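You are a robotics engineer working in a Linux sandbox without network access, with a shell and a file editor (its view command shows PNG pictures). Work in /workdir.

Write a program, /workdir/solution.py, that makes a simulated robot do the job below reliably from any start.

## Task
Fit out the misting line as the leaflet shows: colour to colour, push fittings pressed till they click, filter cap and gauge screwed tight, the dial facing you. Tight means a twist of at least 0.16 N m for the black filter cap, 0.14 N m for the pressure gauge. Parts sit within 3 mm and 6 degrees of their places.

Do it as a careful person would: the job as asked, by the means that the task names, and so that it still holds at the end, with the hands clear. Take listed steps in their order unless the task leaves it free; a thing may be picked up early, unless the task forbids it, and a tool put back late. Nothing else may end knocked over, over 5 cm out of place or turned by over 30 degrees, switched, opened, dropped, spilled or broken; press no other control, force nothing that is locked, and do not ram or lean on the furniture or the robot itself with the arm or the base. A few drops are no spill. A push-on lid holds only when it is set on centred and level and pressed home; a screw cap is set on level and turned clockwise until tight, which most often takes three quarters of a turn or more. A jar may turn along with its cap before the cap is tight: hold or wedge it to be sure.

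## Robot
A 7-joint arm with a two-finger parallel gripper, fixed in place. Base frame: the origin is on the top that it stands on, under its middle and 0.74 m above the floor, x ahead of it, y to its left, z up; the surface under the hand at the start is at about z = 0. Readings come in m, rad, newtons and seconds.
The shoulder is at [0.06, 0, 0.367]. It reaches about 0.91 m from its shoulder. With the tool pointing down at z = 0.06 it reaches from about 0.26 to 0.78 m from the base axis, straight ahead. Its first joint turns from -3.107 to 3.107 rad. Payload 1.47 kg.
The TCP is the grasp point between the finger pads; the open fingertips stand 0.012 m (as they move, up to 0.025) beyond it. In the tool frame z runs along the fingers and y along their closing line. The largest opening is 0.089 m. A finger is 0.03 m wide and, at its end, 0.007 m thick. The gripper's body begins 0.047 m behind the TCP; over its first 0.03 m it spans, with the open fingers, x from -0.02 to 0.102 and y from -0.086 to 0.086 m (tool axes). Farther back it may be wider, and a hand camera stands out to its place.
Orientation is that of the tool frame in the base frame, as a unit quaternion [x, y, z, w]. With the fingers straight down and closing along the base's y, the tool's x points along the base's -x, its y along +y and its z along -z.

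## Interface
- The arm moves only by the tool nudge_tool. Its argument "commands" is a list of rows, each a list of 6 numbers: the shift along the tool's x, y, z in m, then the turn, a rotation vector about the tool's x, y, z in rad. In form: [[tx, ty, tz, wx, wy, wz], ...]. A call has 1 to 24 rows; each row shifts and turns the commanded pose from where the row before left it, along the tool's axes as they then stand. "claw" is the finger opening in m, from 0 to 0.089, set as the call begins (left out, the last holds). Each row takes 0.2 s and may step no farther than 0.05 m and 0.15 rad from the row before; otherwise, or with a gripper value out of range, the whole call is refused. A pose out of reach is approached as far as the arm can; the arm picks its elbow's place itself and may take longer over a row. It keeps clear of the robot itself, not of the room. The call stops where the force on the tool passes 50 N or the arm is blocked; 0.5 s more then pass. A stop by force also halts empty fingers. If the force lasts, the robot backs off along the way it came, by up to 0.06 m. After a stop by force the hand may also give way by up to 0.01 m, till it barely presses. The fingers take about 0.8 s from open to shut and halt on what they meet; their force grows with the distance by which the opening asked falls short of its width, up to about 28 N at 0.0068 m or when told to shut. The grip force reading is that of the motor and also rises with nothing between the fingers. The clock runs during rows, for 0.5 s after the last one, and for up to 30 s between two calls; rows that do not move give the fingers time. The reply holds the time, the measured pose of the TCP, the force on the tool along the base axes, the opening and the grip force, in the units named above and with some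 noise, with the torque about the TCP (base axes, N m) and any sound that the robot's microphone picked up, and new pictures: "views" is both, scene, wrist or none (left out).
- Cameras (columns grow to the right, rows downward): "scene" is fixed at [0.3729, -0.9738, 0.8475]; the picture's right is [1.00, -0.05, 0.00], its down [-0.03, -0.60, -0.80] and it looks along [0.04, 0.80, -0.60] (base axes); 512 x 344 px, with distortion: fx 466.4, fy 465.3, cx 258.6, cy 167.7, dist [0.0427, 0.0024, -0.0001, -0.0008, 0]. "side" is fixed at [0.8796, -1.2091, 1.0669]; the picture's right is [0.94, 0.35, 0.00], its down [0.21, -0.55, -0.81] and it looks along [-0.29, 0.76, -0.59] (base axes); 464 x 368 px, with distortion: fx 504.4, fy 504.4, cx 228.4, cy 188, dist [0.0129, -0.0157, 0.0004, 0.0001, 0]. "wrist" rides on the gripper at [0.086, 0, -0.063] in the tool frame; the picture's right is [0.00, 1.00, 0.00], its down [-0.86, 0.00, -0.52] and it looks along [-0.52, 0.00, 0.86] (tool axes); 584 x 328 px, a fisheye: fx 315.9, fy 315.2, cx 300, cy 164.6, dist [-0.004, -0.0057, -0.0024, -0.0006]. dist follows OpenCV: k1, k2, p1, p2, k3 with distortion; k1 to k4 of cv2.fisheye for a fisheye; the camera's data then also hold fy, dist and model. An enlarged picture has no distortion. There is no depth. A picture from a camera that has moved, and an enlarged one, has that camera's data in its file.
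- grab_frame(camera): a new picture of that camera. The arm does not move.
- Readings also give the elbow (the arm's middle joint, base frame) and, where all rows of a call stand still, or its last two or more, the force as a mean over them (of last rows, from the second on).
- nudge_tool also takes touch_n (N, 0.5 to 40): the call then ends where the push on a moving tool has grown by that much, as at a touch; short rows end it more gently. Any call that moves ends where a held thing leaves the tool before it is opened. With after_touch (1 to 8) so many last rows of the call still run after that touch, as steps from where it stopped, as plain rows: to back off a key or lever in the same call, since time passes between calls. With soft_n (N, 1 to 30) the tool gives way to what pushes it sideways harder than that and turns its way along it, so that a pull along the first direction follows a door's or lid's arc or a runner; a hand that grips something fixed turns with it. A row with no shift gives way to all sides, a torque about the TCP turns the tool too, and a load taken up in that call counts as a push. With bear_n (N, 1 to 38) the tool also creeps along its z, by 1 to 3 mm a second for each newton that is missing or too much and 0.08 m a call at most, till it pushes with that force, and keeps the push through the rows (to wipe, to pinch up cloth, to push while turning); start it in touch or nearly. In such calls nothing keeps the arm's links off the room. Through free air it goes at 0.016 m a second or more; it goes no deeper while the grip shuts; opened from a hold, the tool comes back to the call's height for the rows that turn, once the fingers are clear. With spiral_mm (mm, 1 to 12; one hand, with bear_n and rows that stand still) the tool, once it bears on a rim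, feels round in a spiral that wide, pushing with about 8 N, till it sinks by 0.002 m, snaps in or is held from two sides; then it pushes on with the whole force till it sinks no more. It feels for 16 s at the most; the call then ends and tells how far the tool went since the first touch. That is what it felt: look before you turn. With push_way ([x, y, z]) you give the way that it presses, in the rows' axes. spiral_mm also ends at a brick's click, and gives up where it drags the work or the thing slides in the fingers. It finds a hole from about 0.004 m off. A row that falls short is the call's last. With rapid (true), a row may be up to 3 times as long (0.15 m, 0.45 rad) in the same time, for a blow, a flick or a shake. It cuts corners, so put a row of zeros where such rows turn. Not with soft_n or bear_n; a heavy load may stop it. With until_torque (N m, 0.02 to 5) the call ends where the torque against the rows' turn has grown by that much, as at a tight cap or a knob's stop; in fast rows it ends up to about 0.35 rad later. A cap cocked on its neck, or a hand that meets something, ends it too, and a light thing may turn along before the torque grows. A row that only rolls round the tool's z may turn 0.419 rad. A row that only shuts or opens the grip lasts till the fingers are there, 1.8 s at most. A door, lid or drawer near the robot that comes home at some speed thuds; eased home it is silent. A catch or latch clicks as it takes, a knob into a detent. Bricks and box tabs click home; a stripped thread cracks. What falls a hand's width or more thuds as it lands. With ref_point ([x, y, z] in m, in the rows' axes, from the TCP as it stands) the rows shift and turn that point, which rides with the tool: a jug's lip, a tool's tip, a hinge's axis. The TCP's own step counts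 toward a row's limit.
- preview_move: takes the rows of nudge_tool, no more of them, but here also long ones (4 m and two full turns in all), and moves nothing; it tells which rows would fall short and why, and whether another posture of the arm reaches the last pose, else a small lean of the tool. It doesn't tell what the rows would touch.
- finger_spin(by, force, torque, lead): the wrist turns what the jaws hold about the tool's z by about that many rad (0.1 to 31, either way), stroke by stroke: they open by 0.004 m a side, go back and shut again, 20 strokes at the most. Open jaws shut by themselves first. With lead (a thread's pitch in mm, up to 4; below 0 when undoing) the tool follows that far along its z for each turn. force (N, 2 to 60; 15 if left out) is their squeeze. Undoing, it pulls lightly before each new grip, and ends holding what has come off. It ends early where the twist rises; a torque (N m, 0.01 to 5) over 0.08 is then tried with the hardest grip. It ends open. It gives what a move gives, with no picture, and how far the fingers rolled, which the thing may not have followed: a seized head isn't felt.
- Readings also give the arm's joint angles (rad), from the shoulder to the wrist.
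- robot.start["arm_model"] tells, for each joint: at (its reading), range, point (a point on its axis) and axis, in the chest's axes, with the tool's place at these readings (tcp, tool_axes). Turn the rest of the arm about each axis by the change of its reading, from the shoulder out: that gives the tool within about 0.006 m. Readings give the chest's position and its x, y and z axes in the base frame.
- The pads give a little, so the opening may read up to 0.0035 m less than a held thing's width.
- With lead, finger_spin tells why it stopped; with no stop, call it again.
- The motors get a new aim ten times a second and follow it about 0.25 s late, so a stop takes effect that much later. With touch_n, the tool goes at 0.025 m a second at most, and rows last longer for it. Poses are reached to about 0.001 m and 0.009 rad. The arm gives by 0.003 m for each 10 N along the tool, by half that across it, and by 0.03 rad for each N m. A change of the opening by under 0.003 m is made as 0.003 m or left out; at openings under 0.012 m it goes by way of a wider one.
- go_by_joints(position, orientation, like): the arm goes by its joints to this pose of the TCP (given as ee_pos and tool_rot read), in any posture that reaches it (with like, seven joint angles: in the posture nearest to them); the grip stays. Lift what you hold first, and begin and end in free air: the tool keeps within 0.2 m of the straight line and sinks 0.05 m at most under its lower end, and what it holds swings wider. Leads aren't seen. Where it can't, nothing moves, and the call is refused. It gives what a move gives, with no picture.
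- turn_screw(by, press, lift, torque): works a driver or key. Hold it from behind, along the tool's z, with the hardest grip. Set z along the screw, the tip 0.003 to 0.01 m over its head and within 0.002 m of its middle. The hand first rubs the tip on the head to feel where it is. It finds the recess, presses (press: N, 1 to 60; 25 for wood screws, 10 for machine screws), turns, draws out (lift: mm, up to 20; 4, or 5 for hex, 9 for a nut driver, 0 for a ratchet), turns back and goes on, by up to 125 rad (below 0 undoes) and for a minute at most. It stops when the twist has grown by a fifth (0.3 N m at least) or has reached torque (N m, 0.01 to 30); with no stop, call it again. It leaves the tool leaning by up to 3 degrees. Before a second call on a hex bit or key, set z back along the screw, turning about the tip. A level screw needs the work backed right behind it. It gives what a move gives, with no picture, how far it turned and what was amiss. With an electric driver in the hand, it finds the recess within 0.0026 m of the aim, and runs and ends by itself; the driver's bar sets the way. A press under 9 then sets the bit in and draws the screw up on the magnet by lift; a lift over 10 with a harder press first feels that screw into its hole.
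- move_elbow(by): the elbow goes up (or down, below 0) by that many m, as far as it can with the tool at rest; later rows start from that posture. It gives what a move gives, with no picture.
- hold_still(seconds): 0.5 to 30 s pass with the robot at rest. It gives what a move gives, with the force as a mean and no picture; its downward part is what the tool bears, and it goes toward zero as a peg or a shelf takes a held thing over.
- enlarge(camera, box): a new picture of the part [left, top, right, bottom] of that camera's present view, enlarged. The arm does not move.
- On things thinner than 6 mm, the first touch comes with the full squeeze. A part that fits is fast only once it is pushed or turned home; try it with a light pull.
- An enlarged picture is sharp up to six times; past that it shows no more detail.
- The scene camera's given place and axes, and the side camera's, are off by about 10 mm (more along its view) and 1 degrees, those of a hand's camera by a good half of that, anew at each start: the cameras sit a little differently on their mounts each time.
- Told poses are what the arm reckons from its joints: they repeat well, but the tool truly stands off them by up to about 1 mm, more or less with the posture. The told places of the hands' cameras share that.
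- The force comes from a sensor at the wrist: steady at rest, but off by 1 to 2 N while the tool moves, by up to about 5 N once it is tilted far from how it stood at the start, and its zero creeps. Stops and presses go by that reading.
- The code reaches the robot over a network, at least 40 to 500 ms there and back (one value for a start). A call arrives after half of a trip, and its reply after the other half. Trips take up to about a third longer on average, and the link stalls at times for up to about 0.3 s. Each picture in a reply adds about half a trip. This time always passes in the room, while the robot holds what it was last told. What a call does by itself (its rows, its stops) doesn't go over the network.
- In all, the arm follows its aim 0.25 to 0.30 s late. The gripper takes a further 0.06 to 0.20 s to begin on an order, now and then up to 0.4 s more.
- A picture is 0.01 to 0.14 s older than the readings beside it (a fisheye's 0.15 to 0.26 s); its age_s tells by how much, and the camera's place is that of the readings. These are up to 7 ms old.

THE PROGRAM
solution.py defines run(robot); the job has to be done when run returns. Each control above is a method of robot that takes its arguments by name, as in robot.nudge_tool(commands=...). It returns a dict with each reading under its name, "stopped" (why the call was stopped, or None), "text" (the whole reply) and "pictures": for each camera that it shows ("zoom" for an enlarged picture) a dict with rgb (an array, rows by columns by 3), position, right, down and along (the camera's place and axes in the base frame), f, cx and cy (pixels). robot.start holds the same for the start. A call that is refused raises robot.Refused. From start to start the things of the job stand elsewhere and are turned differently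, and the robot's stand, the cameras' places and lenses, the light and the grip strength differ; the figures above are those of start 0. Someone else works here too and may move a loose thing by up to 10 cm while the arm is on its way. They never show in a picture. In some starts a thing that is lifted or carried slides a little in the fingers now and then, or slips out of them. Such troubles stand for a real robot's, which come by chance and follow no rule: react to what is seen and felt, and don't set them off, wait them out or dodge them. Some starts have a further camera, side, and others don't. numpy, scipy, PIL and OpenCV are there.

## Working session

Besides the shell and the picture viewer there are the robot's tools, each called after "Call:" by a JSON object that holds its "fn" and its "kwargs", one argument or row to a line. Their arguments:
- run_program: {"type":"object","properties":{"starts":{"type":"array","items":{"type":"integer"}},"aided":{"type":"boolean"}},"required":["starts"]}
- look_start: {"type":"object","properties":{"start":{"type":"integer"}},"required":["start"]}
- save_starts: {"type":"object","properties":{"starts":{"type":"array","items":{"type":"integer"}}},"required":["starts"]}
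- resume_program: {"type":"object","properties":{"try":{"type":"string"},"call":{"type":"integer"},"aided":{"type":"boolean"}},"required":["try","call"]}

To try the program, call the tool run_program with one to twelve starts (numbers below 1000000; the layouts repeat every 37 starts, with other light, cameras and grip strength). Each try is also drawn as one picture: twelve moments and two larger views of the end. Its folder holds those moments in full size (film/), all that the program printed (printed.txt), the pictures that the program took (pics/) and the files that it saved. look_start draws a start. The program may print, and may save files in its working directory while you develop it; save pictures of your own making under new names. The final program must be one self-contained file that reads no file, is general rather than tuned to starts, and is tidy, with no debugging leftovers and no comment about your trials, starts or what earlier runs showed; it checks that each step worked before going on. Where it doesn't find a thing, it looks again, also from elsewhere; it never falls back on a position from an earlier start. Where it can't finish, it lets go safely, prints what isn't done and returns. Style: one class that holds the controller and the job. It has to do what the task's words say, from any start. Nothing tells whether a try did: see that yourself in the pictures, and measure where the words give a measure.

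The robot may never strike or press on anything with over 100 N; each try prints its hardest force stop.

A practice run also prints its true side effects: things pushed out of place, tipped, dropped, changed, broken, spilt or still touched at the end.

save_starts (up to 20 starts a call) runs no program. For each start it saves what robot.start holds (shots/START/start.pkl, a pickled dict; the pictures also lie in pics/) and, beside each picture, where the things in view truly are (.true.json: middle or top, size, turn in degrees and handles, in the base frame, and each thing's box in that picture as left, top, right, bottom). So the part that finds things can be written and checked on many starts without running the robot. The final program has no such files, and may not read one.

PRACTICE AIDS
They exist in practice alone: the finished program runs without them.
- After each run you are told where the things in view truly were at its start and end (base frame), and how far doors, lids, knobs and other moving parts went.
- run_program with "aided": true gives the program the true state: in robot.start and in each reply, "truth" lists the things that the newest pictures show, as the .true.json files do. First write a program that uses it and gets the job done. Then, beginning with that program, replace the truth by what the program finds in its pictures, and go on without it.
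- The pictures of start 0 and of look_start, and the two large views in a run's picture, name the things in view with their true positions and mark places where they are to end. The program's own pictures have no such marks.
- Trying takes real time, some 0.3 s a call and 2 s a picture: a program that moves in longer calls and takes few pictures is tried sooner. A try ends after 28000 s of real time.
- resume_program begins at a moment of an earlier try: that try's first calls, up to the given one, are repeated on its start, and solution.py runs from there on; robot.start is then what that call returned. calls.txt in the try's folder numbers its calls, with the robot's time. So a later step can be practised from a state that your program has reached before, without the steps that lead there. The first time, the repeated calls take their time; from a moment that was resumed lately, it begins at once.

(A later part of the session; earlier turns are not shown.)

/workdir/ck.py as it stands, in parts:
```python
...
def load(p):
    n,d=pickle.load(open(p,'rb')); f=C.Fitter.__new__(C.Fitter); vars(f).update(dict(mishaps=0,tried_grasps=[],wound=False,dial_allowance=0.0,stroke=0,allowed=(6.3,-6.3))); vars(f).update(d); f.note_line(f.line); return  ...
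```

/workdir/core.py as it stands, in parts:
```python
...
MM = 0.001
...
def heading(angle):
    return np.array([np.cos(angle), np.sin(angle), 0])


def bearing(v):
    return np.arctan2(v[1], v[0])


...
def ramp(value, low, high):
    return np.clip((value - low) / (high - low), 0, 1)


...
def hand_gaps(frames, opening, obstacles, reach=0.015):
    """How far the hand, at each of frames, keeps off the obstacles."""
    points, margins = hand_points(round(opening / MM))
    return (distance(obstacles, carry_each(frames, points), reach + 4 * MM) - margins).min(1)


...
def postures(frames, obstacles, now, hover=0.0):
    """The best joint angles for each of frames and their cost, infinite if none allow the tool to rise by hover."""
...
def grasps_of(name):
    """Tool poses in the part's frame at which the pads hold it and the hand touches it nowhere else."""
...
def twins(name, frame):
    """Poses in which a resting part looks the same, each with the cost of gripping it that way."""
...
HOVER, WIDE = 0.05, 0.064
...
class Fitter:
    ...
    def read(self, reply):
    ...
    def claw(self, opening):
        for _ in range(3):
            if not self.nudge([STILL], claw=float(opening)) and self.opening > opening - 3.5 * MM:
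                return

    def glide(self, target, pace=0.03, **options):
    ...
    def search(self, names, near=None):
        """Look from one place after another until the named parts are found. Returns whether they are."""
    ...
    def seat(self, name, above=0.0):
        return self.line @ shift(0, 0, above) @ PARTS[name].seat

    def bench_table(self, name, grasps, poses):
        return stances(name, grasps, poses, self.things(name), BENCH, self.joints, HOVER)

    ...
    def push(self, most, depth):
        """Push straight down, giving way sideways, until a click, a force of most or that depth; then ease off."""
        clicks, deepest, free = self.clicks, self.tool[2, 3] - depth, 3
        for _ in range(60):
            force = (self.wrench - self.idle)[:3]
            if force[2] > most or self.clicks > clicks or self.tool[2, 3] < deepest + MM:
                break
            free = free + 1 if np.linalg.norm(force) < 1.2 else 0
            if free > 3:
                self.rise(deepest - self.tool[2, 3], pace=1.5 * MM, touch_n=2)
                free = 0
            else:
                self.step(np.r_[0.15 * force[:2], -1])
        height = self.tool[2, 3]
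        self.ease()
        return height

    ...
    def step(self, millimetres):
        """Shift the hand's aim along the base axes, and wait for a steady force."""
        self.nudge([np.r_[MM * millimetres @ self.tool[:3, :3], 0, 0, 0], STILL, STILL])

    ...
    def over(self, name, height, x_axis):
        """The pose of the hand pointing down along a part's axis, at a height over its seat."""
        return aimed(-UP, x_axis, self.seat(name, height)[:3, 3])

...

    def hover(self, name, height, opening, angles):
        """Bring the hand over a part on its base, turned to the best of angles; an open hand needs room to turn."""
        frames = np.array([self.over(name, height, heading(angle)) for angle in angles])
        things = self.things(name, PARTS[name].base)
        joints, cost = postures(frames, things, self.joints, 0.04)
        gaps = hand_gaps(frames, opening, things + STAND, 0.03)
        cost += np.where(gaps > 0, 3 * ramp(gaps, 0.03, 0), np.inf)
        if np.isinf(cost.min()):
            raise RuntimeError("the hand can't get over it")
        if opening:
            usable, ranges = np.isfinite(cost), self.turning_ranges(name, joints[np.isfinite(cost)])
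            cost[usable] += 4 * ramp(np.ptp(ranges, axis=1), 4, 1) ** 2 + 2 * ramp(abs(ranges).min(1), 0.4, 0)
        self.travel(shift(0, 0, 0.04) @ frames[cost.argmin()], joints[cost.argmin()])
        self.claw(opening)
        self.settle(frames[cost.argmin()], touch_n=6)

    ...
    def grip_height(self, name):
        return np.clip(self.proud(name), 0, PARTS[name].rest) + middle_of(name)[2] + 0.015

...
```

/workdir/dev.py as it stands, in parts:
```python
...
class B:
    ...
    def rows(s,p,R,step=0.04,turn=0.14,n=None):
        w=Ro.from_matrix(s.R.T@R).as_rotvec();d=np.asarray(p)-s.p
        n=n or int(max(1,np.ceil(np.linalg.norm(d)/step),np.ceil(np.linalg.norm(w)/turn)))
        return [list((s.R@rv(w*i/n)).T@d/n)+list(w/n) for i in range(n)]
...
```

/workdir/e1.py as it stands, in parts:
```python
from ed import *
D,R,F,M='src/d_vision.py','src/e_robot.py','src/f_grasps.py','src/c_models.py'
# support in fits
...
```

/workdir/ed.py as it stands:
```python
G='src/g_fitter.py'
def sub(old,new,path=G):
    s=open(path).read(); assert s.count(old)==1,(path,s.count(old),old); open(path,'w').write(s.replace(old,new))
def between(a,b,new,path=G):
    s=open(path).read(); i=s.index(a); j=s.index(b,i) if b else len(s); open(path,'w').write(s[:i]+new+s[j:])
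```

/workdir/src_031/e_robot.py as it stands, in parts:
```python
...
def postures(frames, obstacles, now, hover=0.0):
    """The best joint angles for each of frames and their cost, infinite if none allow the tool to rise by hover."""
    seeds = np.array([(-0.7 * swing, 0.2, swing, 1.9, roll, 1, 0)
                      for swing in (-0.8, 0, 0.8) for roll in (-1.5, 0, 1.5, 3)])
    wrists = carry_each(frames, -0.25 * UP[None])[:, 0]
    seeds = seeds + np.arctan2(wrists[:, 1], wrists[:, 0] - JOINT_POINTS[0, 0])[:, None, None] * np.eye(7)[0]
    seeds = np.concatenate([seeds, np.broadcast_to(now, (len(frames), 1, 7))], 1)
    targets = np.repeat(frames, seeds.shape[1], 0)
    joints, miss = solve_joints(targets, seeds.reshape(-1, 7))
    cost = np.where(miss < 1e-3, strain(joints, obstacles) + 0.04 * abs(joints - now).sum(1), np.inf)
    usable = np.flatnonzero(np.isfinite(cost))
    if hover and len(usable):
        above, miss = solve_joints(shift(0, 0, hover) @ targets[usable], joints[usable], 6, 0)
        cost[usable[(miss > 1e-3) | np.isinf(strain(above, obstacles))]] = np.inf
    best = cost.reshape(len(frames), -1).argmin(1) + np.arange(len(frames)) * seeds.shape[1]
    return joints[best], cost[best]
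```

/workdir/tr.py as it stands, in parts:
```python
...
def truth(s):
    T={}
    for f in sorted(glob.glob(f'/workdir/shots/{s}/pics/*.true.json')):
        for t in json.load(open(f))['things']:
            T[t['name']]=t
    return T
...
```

```bash
cd /workdir && python3 lv.py 32 10 '> fit blue nozzle' 75 | cut -c1-170; grep -n "50 N\|passed" runs/032_start10/log.txt | cut -c1-260
```

```text
> fit blue nozzle
> fetch blue nozzle
> layovers blue nozzle
> pick blue nozzle
#883 n {claw: 0.04,[still]} [402.4 -4.8 233. ] F [0.93,0.32,-0.8] op45.6
#884 n {[0,0,-20]} [402.3 -4.6 253.9] F [0.8,0.4,-0.9] op45.6
#885 J [483.4 -18.1 270.2] F [1.5,0.9,-0.5] op45.6
#886 J [489.6 83.2 262.6] F [0.9,0.3,-0.6] op45.6
#887 J [363.2 154.5 210.3] F [1.2,0.1,-0.3] op45.6
#888 J [196.9 72.5 179.8] F [1.0,0.6,-0.5] op45.6
#889 n {[-26.4,0.3,96.4]} [198.1 72.6 79.5] F [1.0,0.5,-0.5] op45.6
fit blue nozzle m0.82 s0.93 [183.2 64.5  8.9] [ 0.66 0.74 -0.00]
#892 n {t6,[-5,-0.4,19.1]} [197.3 72.2 60.4] F [1.0,0.4,-0.6] op45.6
#893 n {t6,[-8.2,0.4,29.5]} [198.2 72.6 29.4] F [1.0,0.7,-0.7] op45.6
#894 n {t6,[0.1,-0.3,-0.2]} [198.1 72.5 29.5] F [1.0,0.5,-0.8] op45.6
#895 n {claw: 0.0,[still]} [198.1 72.5 29.5] F [0.95,0.52,-0.34] op30.7
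#896 n {t15,[7.8,0,-29]} [197.9 71.9 59.9] F [1.1,0.4,-0.8] op30.7
fit blue nozzle m0.64 s0.84 [183.6 63.9 38.5] [0.66 0.74 0.00]
> put_down
#898 n {[25.9,-0.1,-96.6]} [197.7 72.3 160.2] F [0.9,0.6,-0.8] op30.7
#899 J [298.7 70.9 207.8] F [1.2,0.1,-0.7] op30.7
#900 J [383.6 52.3 282. ] F [1.0,0.6,-0.9] op30.7
#901 J [445.6 25.9 375.7] F [0.6,0.6,-0.9] op30.7
#902 J [525.8 59.4 377.3] F [0.7,0.5,-0.7] op30.7
REFUSED go_by_joints it found no way there; nothing moved [ 0.09 -0.08 -0.38 2.35 -1.57 -0.19 1.56]
#903 J [565.2 29.5 375.1] F [0.7,0.5,-0.7] op30.7
#904 J [589.7 -28.4 358.7] F [0.6,0.1,-0.2] op30.7
#905 J [ 561.5 -158.1 279.7] F [0.6,0.5,-1.0] op30.7
#906 J [ 443.9 -222.3 179.7] F [0.8,0.5,-0.7] op30.7
#907 n {[-25,0.1,96.2]} [ 444.5 -223.2  80.8] F [0.9,0.4,-0.9] op30.7
fit blue nozzle m0.85 s0.91 [ 460.6 -219.7  59.2] [-0.86 -0.49 0.00]
#909 n {t5,[-11.7,0.3,42.7]} [ 444.1 -222.5  36.8] F [1.0,0.4,-0.9] op30.7
#910 n {t2,[-0.4,0,1.4]} [ 444.1 -222.4  35.4] F [1.0,0.3,-0.8] op30.7
#911 n {t2,[-0.4,0,1.4]} [ 444.2 -222.5  34.5] F [1.1,0.3,-0.7] op30.7
#912 n {t2,[-0.4,0,1.4]} [ 444.2 -222.5  32.2] F [1.0,0.5,-0.7] op30.7
#913 n {t2,[-0.4,0,1.4]} [ 444.1 -222.4  31.3] F [0.9,0.6,-0.7] op30.7
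#914 n {t2,[-0.4,0,1.4]} [ 444.5 -222.5  29.7] F [1.1,0.6,-0.4] op30.7 STOP
#915 n {claw: 0.04,[still]} [ 444.4 -222.5  29.6] F [1.0,0.64,-0.49] op45.1
#916 n {t8,[10.4,-0.1,-38.6]} [ 444.1 -222.4  70.1] F [1.0,0.5,-0.9] op45.1
> fetch blue nozzle
> pick blue nozzle
#917 n {claw: 0.03,[still]} [ 444.1 -222.3  69.9] F [0.98,0.5,-0.81] op32.4
#918 n {[31.1,-0.4,-115.9]} [ 444.4 -222.1 189.8] F [1.0,0.4,-0.7] op32.4
#919 J [ 442.9 -231.1 186.4] F [1.3,0.6,-0.4] op32.4
#920 J [ 443.3 -232.3 180.9] F [0.9,0.4,-0.6] op32.4
#921 J [ 447.2 -226.9 177.5] F [0.8,0.5,-0.6] op32.4
#922 n {[0,0.2,100.4]} [ 446.8 -226.7  76.6] F [1.1,0.4,-0.4] op32.4
fit blue nozzle m0.84 s0.96 [ 458.6 -218.   8.3] [-0.86 -0.49 0.00]
#925 n {t6,[-1.3,-1.6,19.3]} [ 445.1 -226.4  57.3] F [1.0,0.5,-0.6] op32.4
#926 n {t6,[0.1,-0.5,30]} [ 444.9 -225.9  26.9] F [1.0,0.6,-0.5] op32.4
#927 n {claw: 0.0,[still]} [ 444.8 -225.9  26.9] F [1.05,0.51,-0.52] op17.5
#928 n {t15,[-0.1,-0.1,-30]} [ 444.5 -225.8  57.7] F [1.2,0.4,-0.7] op17.5
fit blue nozzle m0.79 s0.90 [ 458.6 -217.6  38.8] [-0.86 -0.49 0.00]
> set_in blue nozzle
> present blue nozzle
#930 n {[-0.4,-0.4,-120]} [ 443.5 -225.8 177.7] F [1.3,0.4,-0.6] op17.5
#931 J [417.5 -89.8 212.4] F [1.4,0.4,-0.4] op17.5
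#932 J [362.8 -20.5 292.6] F [1.4,0.6,-0.6] op17.5
#933 J [332.3 51.4 267.8] F [-5.4,8.6,-4.8] op 0.0 the held thing left the tool; the commanded pose is now the measured one {heard: thud}
! travel it has slipped out of the fingers
! present it has slipped out of the fingers
! set_in it has slipped out of the fingers
> search
> look_at 0.35
#934 J [331.5 56.1 259.4] F [1.2,0.3,-0.8] op 0.0 {heard: thud,thud}
#935 J [332.5 64.7 252.3] F [1.1,0.4,-0.6] op 0.0
#936 J [334.3 77.1 250. ] F [1.0,0.4,-0.6] op 0.0
#937 J [339.9 91.1 252. ] F [1.3,0.3,-0.9] op 0.0
#938 n {[-0.2,0.1,0]} [339.7 91.1 251.9] F [1.0,0.7,-0.7] op 0.0
> look_at 0.5
#940 J [288.6 227.5 324.3] F [1.2,0.5,-0.6] op 0.0
#941 J [162.6 318.2 401.3] F [1.0,0.4,-0.6] op 0.0
#942 n {[-0.1,-0.1,-0.3]} [162.5 319.5 402.1] F [1.0,0.3,-0.6] op 0.0
> look_at 0.5
#944 J [400.8 233. 402.6] F [1.2,0.5,-0.6] op 0.0
1049:  #540 t879 nudge {'sum': [-0.3, -0.4, 1.0, 0.0, 0.0, 0.0]} [439.4 -40.5 104.5] F [-1.93, 0.9, 25.48] [0.0, 0.13, 0.0] op 0.0 stopped in row 3: the force on the tool passed its limit at 50 N (the readings are from after the stop); the commanded pose is no
```

```bash
cd /workdir && grep -H -B1 "left the tool" runs/0[23]*/log.txt | grep -v "^--" | sed -e "s/runs\///; s/\/log.txt//; s/'q': \[[^]]*\], //; s/the commanded pose is now the measured one//" | cut -c1-230 | tail -60
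```

```text
026_start4-  #1089 t1791 go_by {'dq': 0.0} [ 519.6 -409.7  177.1] F [-0.2, 0.8, -0.6] [-0.11, -0.04, 0.01] op 0.0177  
026_start4:  #1090 t1793 nudge {'sum': [-0.8, -0.7, 100.5, 0.0, 0.0, 0.0]} [ 519.3 -408.9   76.5] F [0.0, 0.5, -0.8] [-0.08, -0.01, 0.02] op 0.0 stopped in row 5: the held thing left the tool;  
026_start8-  #353 t576 nudge {'touch_n': 8, 'sum': [-0.0, -0.0, -5.0, 0.0, 0.0, 0.0]} [351.9  48.  120.7] F [0.2, 0.9, -0.3] [-0.08, 0.06, 0.0] op 0.0439 stopped in row 2: the force on the tool changed by as much as was asked; the
026_start8:  #354 t579 nudge {'sum': [0.0, 0.0, -0.3, 0.0, 0.0, -1424.1]} [352.2  48.  121.2] F [0.4, 1.1, -0.2] [-0.08, 0.03, -0.03] op 0.018 stopped in row 13: the held thing left the tool;  
026_start9-  #1266 t2203 go_by {'dq': 0.01} [523.6  63.  267.6] F [-0.6, 1.4, 0.5] [-0.17, -0.09, 0.08] op 0.0178  
026_start9:  #1267 t2205 go_by {'dq': 0.24} [450.9  86.6 351. ] F [-0.7, 3.6, 3.5] [-0.14, -0.21, 0.2] op 0.0 the held thing left the tool;  {'heard': 'thud'}
026_start9-  #2283 t3792 go_by {'dq': 0.04} [ 447.7 -227.2  180.9] F [-1.1, 0.6, -0.1] [-0.09, -0.14, -0.01] op 0.0175  
026_start9:  #2284 t3794 nudge {'sum': [-0.7, 0.5, 99.8, 0.0, 0.0, 0.0]} [ 447.6 -226.8   81.4] F [-1.2, 0.4, 0.0] [-0.05, -0.15, 0.0] op 0.0 stopped in row 5: the held thing left the tool;  
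028_start7-  #456 t764 nudge {'claw': 0.0, 'sum': [0.0, 0.0, 0.0, 0.0, 0.0, 0.0]} [388.  274.9  34.9] F [-0.43, 0.03, -0.17] [-0.02, -0.01, 0.0] op 0.0355  
028_start7:  #457 t766 nudge {'touch_n': 15, 'sum': [-7.9, 0.0, -28.9, 0.0, 0.0, 0.0]} [388.1 275.2  65.2] F [-0.6, -0.3, -0.6] [0.01, -0.09, 0.0] op 0.0 stopped in row 3: the held thing left the tool;  
029_start31-> travel
029_start31:  #922 t1462 nudge {'sum': [-31.2, -0.2, -115.9, 0.0, 0.0, 0.0]} [656.8 373.3 141.8] F [-0.8, 0.5, -0.5] [-0.04, -0.14, -0.03] op 0.0 stopped in row 4: the held thing left the tool;  
029_start31-  #1170 t1808 go_by {'dq': 0.01} [500.8 157.1 236.4] F [-1.4, 0.6, -2.7] [0.22, 0.1, -0.08] op 0.0176  
029_start31:  #1171 t1810 go_by {'dq': 0.07} [496.  125.1 183.5] F [-1.4, 0.5, -3.1] [0.27, 0.16, -0.08] op 0.0 the held thing left the tool;  {'heard': 'thud'}
031_start19-> travel
031_start19:  #918 t1514 nudge {'sum': [-30.9, -0.4, -116.0, 0.0, 0.0, 0.0]} [ 687.7 -113.7  180.3] F [0.0, 0.6, 0.0] [-0.14, -0.04, 0.03] op 0.0 stopped in row 5: the held thing left the tool;  {'heard': 'thud'}
032_start10-  #932 t1412 go_by {'dq': 0.05} [362.8 -20.5 292.6] F [1.4, 0.6, -0.6] [-0.1, 0.21, -0.05] op 0.0175  
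032_start10:  #933 t1413 go_by {'dq': 0.27} [332.3  51.4 267.8] F [-5.4, 8.6, -4.8] [-0.71, 0.05, 0.7] op 0.0 the held thing left the tool;  {'heard': 'thud'}
```

```bash
cd /workdir && grep -n "#93[0-4] " runs/032_start10/log.txt | cut -c1-250; python3 lv.py 32 10 '#540 ' -16 | cut -c1-140;  python3 lv.py 32 10 '#540 ' 8 | cut -c1-140
```

```text
1751:  #930 t1408 nudge {'sum': [-0.4, -0.4, -120.0, 0.0, 0.0, 0.0]} [ 443.5 -225.8  177.7] F [1.3, 0.4, -0.6] [-0.07, 0.2, 0.01] op 0.0175  
1753:  #931 t1410 go_by {'q': [-0.218, 0.113, 0.063, 2.232, -0.175, 1.169, -0.909], 'dq': 0.13} [417.5 -89.8 212.4] F [1.4, 0.4, -0.4] [-0.06, 0.23, 0.0] op 0.0175  
1754:  #932 t1412 go_by {'q': [0.204, 0.068, 0.007, 2.14, -0.337, 1.676, -0.78], 'dq': 0.05} [362.8 -20.5 292.6] F [1.4, 0.6, -0.6] [-0.1, 0.21, -0.05] op 0.0175  
1755:  #933 t1413 go_by {'q': [0.677, 0.321, 0.012, 2.155, -0.548, 1.859, -0.496], 'dq': 0.27} [332.3  51.4 267.8] F [-5.4, 8.6, -4.8] [-0.71, 0.05, 0.7] op 0.0 the held thing left the tool; the commanded pose is now the measured one {'heard': 'thud'
1766:  #934 t1416 go_by {'q': [0.707, 0.192, -0.045, 2.236, -0.501, 1.707, 0.257], 'dq': 0.06} [331.5  56.1 259.4] F [1.2, 0.3, -0.8] [-0.12, 0.14, -0.13] op 0.0  {'heard': 'thud, thud'}
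#525 n {t2,[0,0.1,14.8]} [440.4 -40.3 109.3] F [0.6,0.1,0.2] op 0.0 STOP
#526 n {[0,0,1]} [440.4 -40.3 109.3] F [-0.48,0.24,2.64] op 0.0
#527 n {[0,-0.1,1]} [440.4 -40.3 109.3] F [-1.54,0.36,5.28] op 0.0
#528 n {[-0.1,-0.3,1]} [440.6 -40.4 109.2] F [-2.37,0.34,7.66] op 0.0
#529 n {[-0.2,-0.4,1]} [440.6 -40.3 109.2] F [-1.68,-0.43,9.12] op 0.0
#530 n {[-0.2,-0.2,1]} [440.6 -40.3 109.2] F [-2.62,-0.33,11.61] op 0.0
#531 n {[-0.3,-0.3,1]} [440.8 -40.4 109.2] F [-3.3,-0.33,13.92] op 0.0
#532 n {[-0.4,-0.4,1]} [440.9 -40.5 109.1] F [-3.03,0.28,15.66] op 0.0
#533 n {[-0.3,-0.4,1]} [441. -40.9 108.9] F [-2.69,0.84,17.18] op 0.0
#534 n {[-0.2,-0.5,1]} [441.1 -40.9 108.9] F [-3.08,-0.27,19.29] op 0.0
#535 n {[-0.3,-0.4,1]} [441. -41. 108.8] F [-2.74,0.31,20.64] op 0.0
#536 n {[-0.2,-0.4,1]} [441. -41. 108.8] F [-2.8,0.27,21.07] op 0.0
#537 n {[-0.2,-0.4,1]} [440.8 -40.9 108.4] F [-2.43,-0.09,22.54] op 0.0
#538 n {[-0.3,-0.3,1]} [440.8 -40.8 108.1] F [-2.75,0.98,24.93] op 0.0
#539 n {[-0.2,-0.5,1]} [440.9 -40.7 107.9] F [-3.13,-0.06,26.69] op 0.0
#540 n {[-0.3,-0.4,1]} [439.4 -40.5 104.5] F [-1.93,0.9,25.48] op 0.0 STOP the force on the tool passed its l{heard: snap}
#540 n {[-0.3,-0.4,1]} [439.4 -40.5 104.5] F [-1.93,0.9,25.48] op 0.0 STOP the force on the tool passed its l{heard: snap}
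#541 n {[0,-0.3,-7.2]} [439.6 -40.4 111.5] F [0.54,0.16,-0.05] op 0.0
#542 n {[0.1,0.2,-20]} [439.5 -40.3 131.9] F [0.6,-0.1,0.0] op 0.0
RESULT bung True
CHECKPOINT blue riser 542
> fit blue riser
> fetch blue riser
> examine blue riser
```

```bash
cd /workdir && python3 - <<'P'
import glob,re
for p in sorted(glob.glob('runs/0[23]*/log.txt')):
    cur='';tp=None;last=''
    for l in open(p):
        if l.startswith('> fit '): cur=l[6:].strip()
        m=re.match(r'\s+#(\d+) t(\d+)',l)
        if m: t=int(m[2])
        if "'claw': 0.0," in l: tp=t
        if 'left the tool' in l or l.startswith(('! present it has shifted','! put_down it has shifted')):
            print(p.split('/')[1],cur,'t',t,'since grip',t-tp,l.strip()[:34] if l[0]=='!' else 'LEFT')
P
```

```text
026_start4 yellow nozzle t 1793 since grip 11 LEFT
026_start8 gauge t 579 since grip 4 LEFT
026_start9 blue nozzle t 2205 since grip 8 LEFT
026_start9 yellow nozzle t 3794 since grip 11 LEFT
028_start7 knob t 766 since grip 2 LEFT
029_start31 screen t 204 since grip 65 ! present it has shifted in the fi
029_start31 green valve t 1462 since grip 5 LEFT
029_start31 blue nozzle t 1810 since grip 106 LEFT
031_start19 gauge t 523 since grip 8 ! put_down it has shifted in the f
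031_start19 green valve t 1514 since grip 5 LEFT
032_start10 blue nozzle t 1413 since grip 9 LEFT
```

View /workdir/runs/032_start10/film.png

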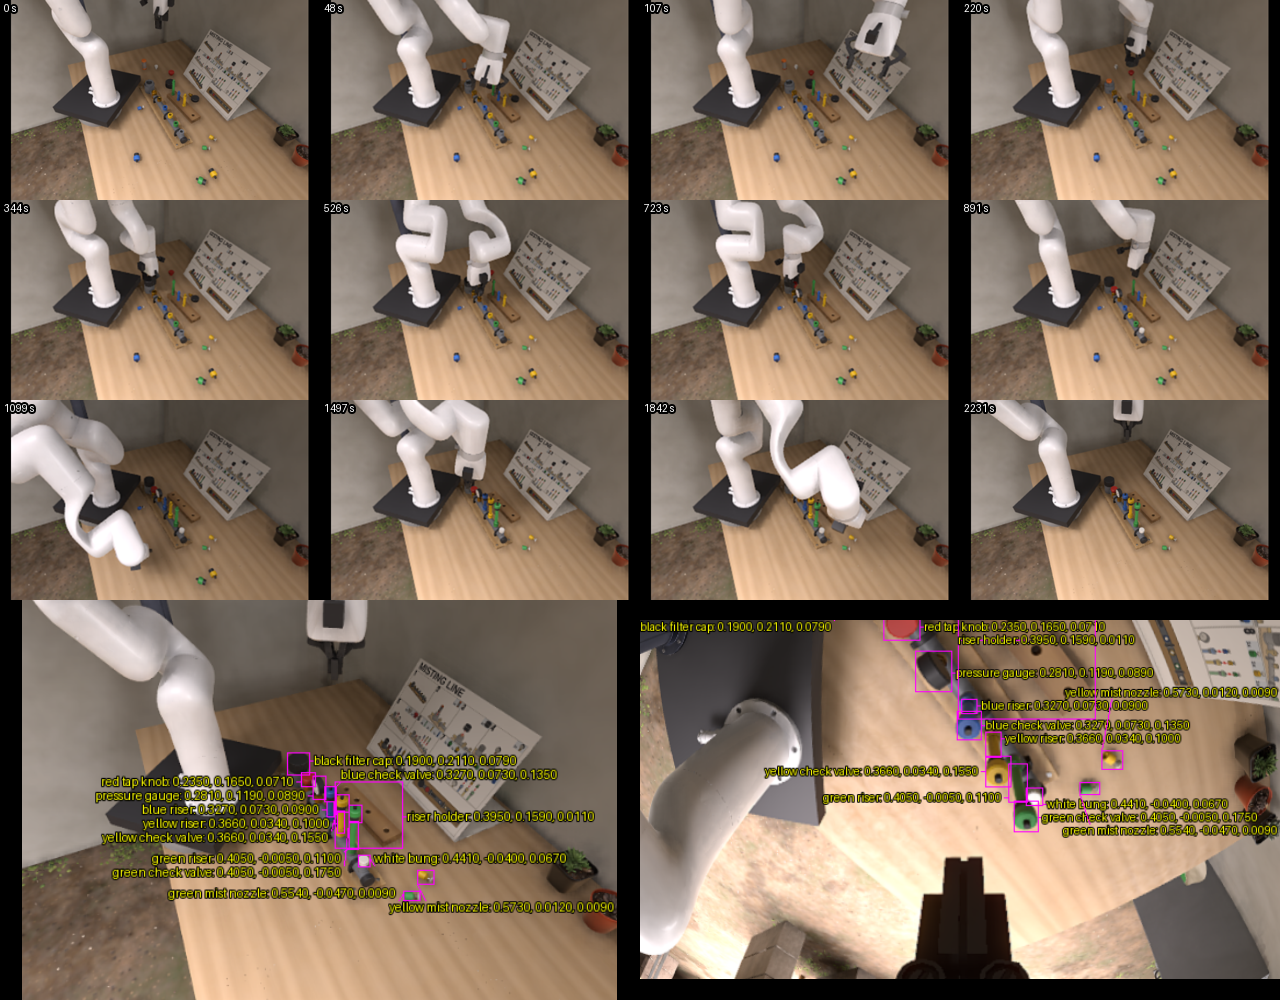

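```bash
cd /workdir && python3 - <<'P'
import re,numpy as np
d='runs/032_start9'
T=[float(l.split()[1]) for l in open(d+'/calls.txt') if re.match(r'\d+ [\d.]+ s',l)]
print(open(d+'/calls.txt').read()[:200])
k=0;prev=None;rows=[]
for l in open(d+'/log.txt'):
    if re.match(r'\s+(#\d+ |REFUSED)',l):
        k+=1
        m=re.search(r"go_by \{'q': \[(.*?)\].*?\} \[(.*?)\]",l)
        if m:
            q=np.array(m[1].split(','),float); p=np.array(m[2].split(),float)
            if prev is not None: rows.append((abs(q-prev[0]).max(),np.linalg.norm(p-prev[1]),T[k-1]-T[k-2]))
            prev=(q,p)
        else: prev=None
r=np.array(sorted(rows))
for c in np.array_split(r,10): print(c.mean(0).round(2),c[:,2].min().round(1),c[:,2].max().round(1))
P
cat ck.py t19.py
```

```text
1 1.3 s nudge_tool
2 3.2 s go_by_joints
3 5.0 s go_by_joints
4 6.8 s go_by_joints
5 8.0 s nudge_tool
6 8.2 s grab_frame
7 10.3 s go_by_joints
8 11.5 s nudge_tool
9 11.7 s grab_frame
10 13.3 s go_by_jo
[  0.35 104.61   1.41] 1.0 2.3
[  0.48 110.16   1.49] 1.4 1.6
[ 0.55 77.23  1.66] 1.5 2.4
[ 0.59 57.05  1.64] 1.5 1.9
[ 0.62 83.17  1.66] 1.6 1.7
[  0.65 100.12   1.67] 1.6 1.7
[ 0.68 64.15  1.74] 1.7 1.8
[ 0.7  92.02  1.77] 1.7 1.9
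[ 0.74 65.19  1.82] 1.8 1.9
[  0.8  123.56   1.86] 1.8 2.0
import pickle,numpy as np, core as C
np.set_printoptions(precision=3,suppress=True,linewidth=160)
def load(p):
    n,d=pickle.load(open(p,'rb')); f=C.Fitter.__new__(C.Fitter); vars(f).update(dict(mishaps=0,tried_grasps=[],wound=False,dial_allowance=0.0,stroke=0,allowed=(6.3,-6.3))); vars(f).update(d); f.note_line(f.line); return f
import sys,time; from ck import *; from core import *
f=load(sys.argv[1]); name=sys.argv[2]
t=time.time(); G=grasps_of(name); print(len(G),time.time()-t)
a=f.bench_table(name,G,twins(name,f.places[name])); b=f.line_table(name,G)
c,g=cheapest(G,a,b); print('direct',c,g,time.time()-t)
c,g=cheapest(G,a); print('pick only',c,g,time.time()-t)
if g is not None: print(G[g].family//24,G[g].opening,(inverse(f.line)@a.frames[g,a.best(g)[1]]).round(3))
poses=f.layovers(name,b); print('layovers',time.time()-t); print(cheapest(G,a,f.bench_table(name,G,poses)),time.time()-t)
```

```bash
cd /workdir && python3 lv.py 32 5 "can't get over" -8 | cut -c1-150; cat > t28.py <<'P'
from ck import *; from core import *
f=load('runs/032_start5/ck_gauge.pkl')
f.places['gauge']=f.seat('gauge',0.004); 
print(f.joints)
an=np.radians(np.arange(-180,180,15))
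frames=np.array([f.over('gauge',f.grip_height('gauge'),heading(a)) for a in an])
things=f.things('gauge','brass port')
j,c=postures(frames,things,f.joints,0.04); j0,c0=postures(frames,things,f.joints,0)
g=hand_gaps(frames,WIDE,things+STAND,0.03)
for a,jj,cc,c00,gg in zip(an,j,c,c0,g): print('%4d'%round(np.degrees(a)),'%.1f %.1f'%(cc,c00),'%.1f'%(gg*1000),jj.round(2))
P
python3 t28.py
```

```text
= in 7.3 gauge 7
#310 n {claw: 0.05,[still]} [ 222.9 -132.3 111.6] F [-0.92,0.2,-0.55] op57.6
#311 n {t8,[-34.1,1.5,-20.9]} [ 222.2 -132.3 151. ] F [-0.8,0.1,-0.5] op57.6
> fasten gauge
> screw_in gauge
> sight_dial
> hover gauge 0.06 0.06
! hover the hand cant get over it
[ 1.494 -0.298 -1.161  2.819  2.562 -0.517 -0.115]
-180 1.1 1.1 30.0 [ 1.3  -0.35 -1.63  2.73  2.37 -0.51  0.36]
-165 1.2 1.2 30.0 [ 1.27 -0.42 -1.58  2.76  2.27 -0.56  0.22]
-150 1.2 1.2 30.0 [ 1.26 -0.5  -1.55  2.78  2.17 -0.61  0.07]
-135 1.2 1.2 30.0 [ 1.28 -0.39 -1.6   2.75  2.31 -0.54 -0.35]
-120 1.3 1.3 30.0 [ 1.25 -0.57 -1.53  2.79  2.09 -0.67 -0.37]
-105 1.3 1.3 30.0 [ 1.25 -0.61 -1.52  2.8   2.05 -0.71 -0.6 ]
 -90 1.3 1.3 30.0 [ 1.25 -0.66 -1.52  2.81  2.01 -0.74 -0.83]
 -75 1.4 1.4 30.0 [ 1.25 -0.71 -1.51  2.82  1.98 -0.78 -1.05]
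 -60 1.5 1.5 30.0 [ 1.25 -0.75 -1.51  2.82  1.94 -0.82 -1.29]
 -45 1.5 1.5 30.0 [ 1.25 -0.79 -1.51  2.83  1.92 -0.86 -1.53]
 -30 1.6 1.6 30.0 [ 1.25 -0.83 -1.51  2.83  1.89 -0.89 -1.77]
 -15 1.7 1.7 30.0 [ 1.25 -0.87 -1.51  2.84  1.87 -0.93 -2.01]
   0 1.8 1.8 30.0 [ 1.25 -0.91 -1.51  2.84  1.85 -0.96 -2.26]
  15 1.9 1.9 30.0 [ 1.25 -0.95 -1.52  2.84  1.83 -1.   -2.51]
  30 2.6 2.6 30.0 [ 1.26 -1.08 -1.52  2.85  1.77 -1.11 -2.73]
  45 inf inf 30.0 [ 0.03 -0.56 -0.95  3.11 -0.91  0.58 -0.81]
  60 inf 1.9 30.0 [ 0.02 -0.55 -0.95  3.11 -0.91  0.57 -1.07]
  75 2.0 1.9 30.0 [-2.42 -0.53  1.54  2.78 -2.13 -0.64  0.04]
  90 1.9 1.9 30.0 [-2.42 -0.48  1.55  2.77 -2.19 -0.6  -0.16]
 105 1.8 1.8 30.0 [-2.46 -0.35  1.63  2.73 -2.37 -0.51 -0.22]
 120 1.2 1.2 30.0 [ 1.28 -0.37 -1.61  2.74  2.33 -0.53  1.45]
 135 1.2 1.2 25.8 [ 1.27 -0.41 -1.58  2.75  2.28 -0.55  1.25]
 150 1.2 1.2 24.1 [ 1.28 -0.4  -1.59  2.75  2.3  -0.54  0.97]
 165 1.2 1.2 30.0 [ 1.27 -0.41 -1.59  2.75  2.29 -0.55  0.72]
```

```bash
cd /workdir && python3 t19.py runs/032_start15/ck_bung.pkl bung; python3 - <<'P'
from ed import *
sub('''                      for swing in (-0.8, 0, 0.8) for roll in (-1.5, 0, 1.5, 3)])
''','''                      for swing in (-0.8, 0, 0.8) for roll in (-1.5, 0, 1.5, 3)]
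                     + [(1.85 * side, -0.5, -1.55 * side, 2.8, 2.2 * side, -0.6, 0) for side in (1, -1)])
''','src/e_robot.py')
sub('''    def hover(self, name, height, opening, angles):''','''    def hover(self, name, height, opening, angles, costs=0):''')
sub('''        cost += np.where(gaps > 0, 3 * ramp(gaps, 0.03, 0), np.inf)
''','''        cost += np.where(gaps > 0, 3 * ramp(gaps, 0.03, 0) + costs, np.inf)
''')
sub('''        for _ in range(3):
            frame = self.places["gauge"]
            self.hover("gauge", self.grip_height("gauge"), WIDE, bearing(frame[:3, 0]) + np.array([0, np.pi]))
''','''        slants = np.tile([0, -0.25, 0.25, -0.5, 0.5], 2)
        for _ in range(3):
            frame = self.places["gauge"]
            angles = bearing(frame[:3, 0]) + np.repeat([0, np.pi], 5) + slants
            self.hover("gauge", self.grip_height("gauge"), WIDE, angles, 8 * abs(slants))
''')
sub('''        clicks, deepest, free = self.clicks, self.tool[2, 3] - depth, 3
''','''        clicks, deepest, free, axis = self.clicks, self.tool[2, 3] - depth, 3, self.tool[:2, 3]
''')
sub('''                self.step(np.r_[0.15 * force[:2], -1])
''','''                axis = axis if force[2] > 6 else self.tool[:2, 3]
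                self.step(np.r_[0.15 * force[:2] + 0.6 * (axis - self.tool[:2, 3]) / MM, -1])
''')
sub('''        """Push straight down, giving way sideways, until a click, a force of most or that depth; then ease off."""
''','''        """Push straight down until a click, a force of most or that depth; then ease off.

        The hand gives way sideways so that a part can centre itself, but steers back when a tall stack leans over.
        """
''')
P
./build.sh; python3 t19.py runs/032_start15/ck_bung.pkl bung
```

```text
5880 0.3407731056213379
direct inf None 15.398496866226196
pick only inf None 15.402183771133423
layovers 18.878718614578247
(inf, None) 20.573086261749268
5880 0.3608691692352295
direct inf None 16.729785919189453
pick only inf None 16.73246145248413
layovers 20.264140129089355
(inf, None) 22.245119094848633
```

```bash
cd /workdir && cat > t29.py <<'P'
import sys; from ck import *; from core import *
f=load(sys.argv[1]); name=sys.argv[2]
print(f.places[name])
G=[g for g in grasps_of(name) if g.family<24 and abs(g.opening-g.width-0.004)<1e-4]
poses=twins(name,f.places[name]); things=f.things(name)
T=f.bench_table(name,G,poses)
fam=np.array([g.family for g in G])
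print('pitch  '+' '.join('%4d'%(15*k) for k in range(len(poses))))
for k in np.unique(fam):
    idx=np.flatnonzero(fam==k); row=[]
    for p in range(len(poses)):
        fr=T.frames[idx,p]
        ok=hand_gaps(fr,G[idx[0]].opening,BENCH,0.002)>0.0012
        if not ok.any() or fr[0,2,2]>0.1: row.append('   .'); continue
        gap=hand_gaps(fr[ok],G[idx[0]].opening,things+STAND).max()*1000
        row.append('%3d%s'%(gap,'*' if np.isfinite(T.bounds[idx,p]).any() else ' '))
    if any(r!='   .' for r in row): print('%5d  '%np.degrees(PITCHES[k]).round()+' '.join(row))
P
python3 t29.py runs/032_start15/ck_bung.pkl bung;  python3 t19.py runs/032_start15/ck_screen.pkl bung; python3 t29.py runs/032_start15/ck_screen.pkl bung
```

```text
[[ 1.     0.     0.     0.203]
 [-0.     1.     0.001 -0.023]
 [-0.    -0.001  1.     0.   ]
 [ 0.     0.     0.     1.   ]]
pitch     0   15   30   45   60   75   90  105  120  135  150  165  180  195  210  225  240  255  270  285  300  315  330  345
  -45  -51  -51  -49  -33  -27  -19*  -7* -12  -13  -14  -11  -14* -13* -13* -15  -13* -15* -10*  -7* -19  -28  -44  -51  -51 
  -30  -52  -52  -51  -31  -16* -13*  -7*  -5*  -6* -11*  -5*  -5*  -5*  -7*  -7*  -5*  -5*  -5*  -7* -13  -24  -48  -52  -52 
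  -15  -32  -31  -31  -28  -13   -8   -7   -3*  -6* -10*  -5*  -4*  -1*  -5*  -5*  -5*   0*  -4*  -7*  -8* -15  -28  -32  -32 
    0  -18* -14*  -6*  -6*  -2   -5*  -7*  -4*  -4   -4    3    9    3   -2   -2*   0    0   -5   -7*  -4*  -4*  -7* -16* -18*
   15   -5*  -4*  -2*  -2*   0*  -4*  -7*  -8   -7   -9  -11  -12  -12  -10  -10   -6   -7*  -8*  -7*  -3*  -4*  -4*  -5*  -4*
   30   -7* -12* -12*  -8*  -5*  -5*  -7* -13* -16  -31  -38  -32  -31  -39  -28  -22  -16* -13*  -7*  -5*  -8*  -8*  -7*  -7*
   45  -13* -14* -15  -13* -15* -10*  -7* -19  -27  -38  -45  -48  -47  -48  -45  -38  -27  -19*  -7* -12  -12  -11  -11  -14*
   60  -15  -15  -15  -16  -14* -13*  -7* -30  -43  -52  -52  -52  -52  -52  -52  -49  -41  -25   -7* -12  -15  -14  -13  -15 
5880 0.4063091278076172
direct 3.067380369768056 853 5.5846476554870605
pick only 1.74168216071198 124 5.587280988693237
0 0.0366 [[ 0.684 -0.705  0.185 -0.157]
 [-0.681 -0.709 -0.183 -0.079]
 [ 0.26  -0.001 -0.966  0.034]
 [ 0.     0.     0.     1.   ]]
layovers 9.549018859863281
(np.float64(4.272421128592801), np.int64(124)) 11.563015222549438
[[ 1.     0.     0.     0.203]
 [-0.     1.     0.001 -0.023]
 [-0.    -0.001  1.     0.   ]
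 [ 0.     0.     0.     1.   ]]
pitch     0   15   30   45   60   75   90  105  120  135  150  165  180  195  210  225  240  255  270  285  300  315  330  345
  -45  -51  -51  -49  -33  -27  -19*  -7*  -3* -13* -14*  -7*  -7*  -8*  -7*  -8*  -9*  -6*  -6*  -7* -19  -28  -44  -51  -51 
  -30  -52  -52  -51  -31  -16* -13*  -7*   3*  -5*  -6*  -4*  -4*   1*  -4*  -6*  -4*  -1*  -5*  -7* -13  -24  -48  -52  -52 
  -15  -32  -31  -31  -28  -13   -8   -7    0*   2*   3*   5*   8*   6*   1*   0*   4*   5*  -1*  -7*  -8* -15  -28  -32  -32 
    0  -18* -14*  -6*  -6*  -2   -4*  -7*  -4*   1    5    8    9   10    9   10*   5    1   -4   -7*  -4*  -2*  -7* -16* -18*
   15    0*   6*  12*  11*   5*  -1*  -7*  -8   -7   -9  -11  -12  -12  -10  -10   -6   -7*  -8*  -7*   0*   5*   5*   0*  -1*
   30   -1*  -3*  -3*  -2*  -1*  -5*  -7* -13* -16  -31  -38  -32  -31  -39  -28  -22  -16* -13*  -7*   3*   5*   0*  -4*  -4*
   45   -8*  -8*  -9*  -9*  -6*  -6*  -7* -19  -27  -38  -45  -48  -47  -48  -45  -38  -27  -19*  -7*   1*  -5*  -5*  -7*  -7*
   60  -13  -15* -10  -10*  -9*  -8*  -7* -30  -43  -52  -52  -52  -52  -52  -52  -49  -41  -25   -7*  -5  -15  -14  -13* -11 
```

```bash
cd /workdir && cat tr.py; grep -l "truth(" t*.py; ls shots | tr '\n' ' '; cat t20.py | head -50; nproc
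```

```text
import json,glob,pickle
def truth(s):
    T={}
    for f in sorted(glob.glob(f'/workdir/shots/{s}/pics/*.true.json')):
        for t in json.load(open(f))['things']:
            T[t['name']]=t
    return T
def start(s): return pickle.load(open(f'/workdir/shots/{s}/start.pkl','rb'))
t10.py
t11.py
t12.py
t21.py
t3.py
t4.py
t7.py
tr.py
0 1 10 11 12 13 14 15 16 17 18 19 2 20 21 22 23 24 25 26 27 28 29 3 30 31 32 33 34 35 36 37 38 4 5 6 7 8 9 import sys,time; from ck import *; from core import *
f=load(sys.argv[1]); name=sys.argv[2]; L=inverse(f.line)
print((L@f.places[name])[:3,3]*1000,(L@f.places[name])[:3,2],f.places[name][:3,3])
things=f.things(name)+STAND
body=carry(f.places[name],hull_points(SHAPES[name])[::5]); print(carry(L,body).min(0)*1000,carry(L,body).max(0)*1000,distance(things,body).min())
for o,fr in f.places.items():
    if o!=name and np.linalg.norm(fr[:2,3]-f.places[name][:2,3])<0.12: print('  near',o,(L@fr)[:3,3]*1000)
tips=hull_points(hand_shape(0)[:2]); middle=(body.min(0)+body.max(0))/2*[1,1,0]
leans = [0 * UP] + [lean * heading(side) for lean in (0.4, 0.8) for side in spaced(0, 2 * np.pi, 1.1)]
for angle in spaced(0,2*np.pi,0.27):
    ahead=heading(angle); room=distance(things,body+np.linspace(0.005,0.06,12)[:,None,None]*ahead,0.04).min(1)
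    gs=[]
    for lean, quarter in itertools.product(leans, range(4)) if room.min() > -1.5 * MM else ():
            frame = aimed(lean - UP, heading(angle + quarter * np.pi / 2))
            points = carry(frame, tips)
            low = points[points[:, 2] < points[:, 2].min() + 0.012]
            back = ((body - middle) @ ahead).min() - ((low - low.mean(0)) @ ahead).max() - 3 * MM
            height = body[:, 2].min() + 2.5 * MM - low[:, 2].min()
            frame = shift(middle + back * ahead - low.mean(0) * [1, 1, 0] + height * UP) @ frame
            moves = [0 * UP, 0.02 * UP, 0.03 * ahead, 0.06 * ahead]
            gs.append(hand_gaps(np.array([shift(move) @ frame for move in moves]), 0, things).min())
    print((L[:3,:3]@ahead).round(2),'%.1f %.1f'%(room.min()*1000,room[-1]*1000),(np.sort(gs)[::-1][:4]*1000).round(1))
2
```

```bash
cd /workdir && cat t21.py; python3 - <<'P'
from tr import *
for s in range(37):
    T=truth(s); print(s,len(T),[n for n in ('filter screen','black filter cap','pressure gauge','red tap knob','white bung','riser holder','misting leaflet') if n not in T], end='; ')
print(truth(15)['white bung']); print(list(truth(15)))
P
```

```text
import sys,time,cv2; from ck import *; from core import *; from dev import loadcam; from viz import draw; import tr
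f=load('runs/025_start7/ck_gauge.pkl'); T=tr.truth(7)['pressure gauge']; c=np.array(T['centre']); print(T)
ims=[]
for n in (60,84,92,98,103,297,304,312):
    v=f.view_of(loadcam('runs/025_start7/pics/%03d_zoom'%n)); t=time.time()
    fit=f.resting_fit('gauge',v,project(v,c+[0.005,0.006,0]),0.025)
    print(n,'%.2f'%fit.merit,(centre_of('gauge',fit.frame)-c)*1000,fit.frame[:3,2],fit.frame[:3,0],'%.1fs'%(time.time()-t))
    ims.append(cv2.resize(draw(v,placed(SHAPES['gauge'],fit.frame),f.things('gauge')+v.hand),(330,330)))
cv2.imwrite('v/a.png',np.vstack([np.hstack(ims[:4]),np.hstack(ims[4:])]))
0 16 []; 1 16 []; 2 16 []; 3 16 []; 4 14 ['riser holder', 'misting leaflet']; 5 16 []; 6 16 []; 7 15 ['misting leaflet']; 8 15 ['misting leaflet']; 9 14 ['riser holder', 'misting leaflet']; 10 16 ['riser holder']; 11 15 ['misting leaflet']; 12 16 []; 13 16 []; 14 16 []; 15 16 []; 16 16 ['riser holder']; 17 16 []; 18 16 []; 19 16 []; 20 16 []; 21 16 ['riser holder']; 22 16 []; 23 16 []; 24 16 []; 25 15 ['riser holder']; 26 16 []; 27 16 ['misting leaflet']; 28 16 []; 29 14 ['riser holder', 'misting leaflet']; 30 16 []; 31 16 ['riser holder']; 32 16 []; 33 16 []; 34 16 ['misting leaflet']; 35 16 []; 36 14 ['riser holder', 'misting leaflet']; {'name': 'white bung', 'centre': [0.205, -0.021, 0.013], 'size': [0.022, 0.022, 0.026], 'yaw': -167.0, 'tilt': 0, 'foot_top_z': [0.0, 0.026], 'box': [338, -151, 366, -129]}
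['filter screen', 'black filter cap', 'pressure gauge', 'red tap knob', 'white bung', 'blue riser', 'yellow riser', 'green riser', 'blue check valve', 'yellow check valve', 'green check valve', 'blue mist nozzle', 'yellow mist nozzle', 'green mist nozzle', 'misting leaflet', 'riser holder']
```

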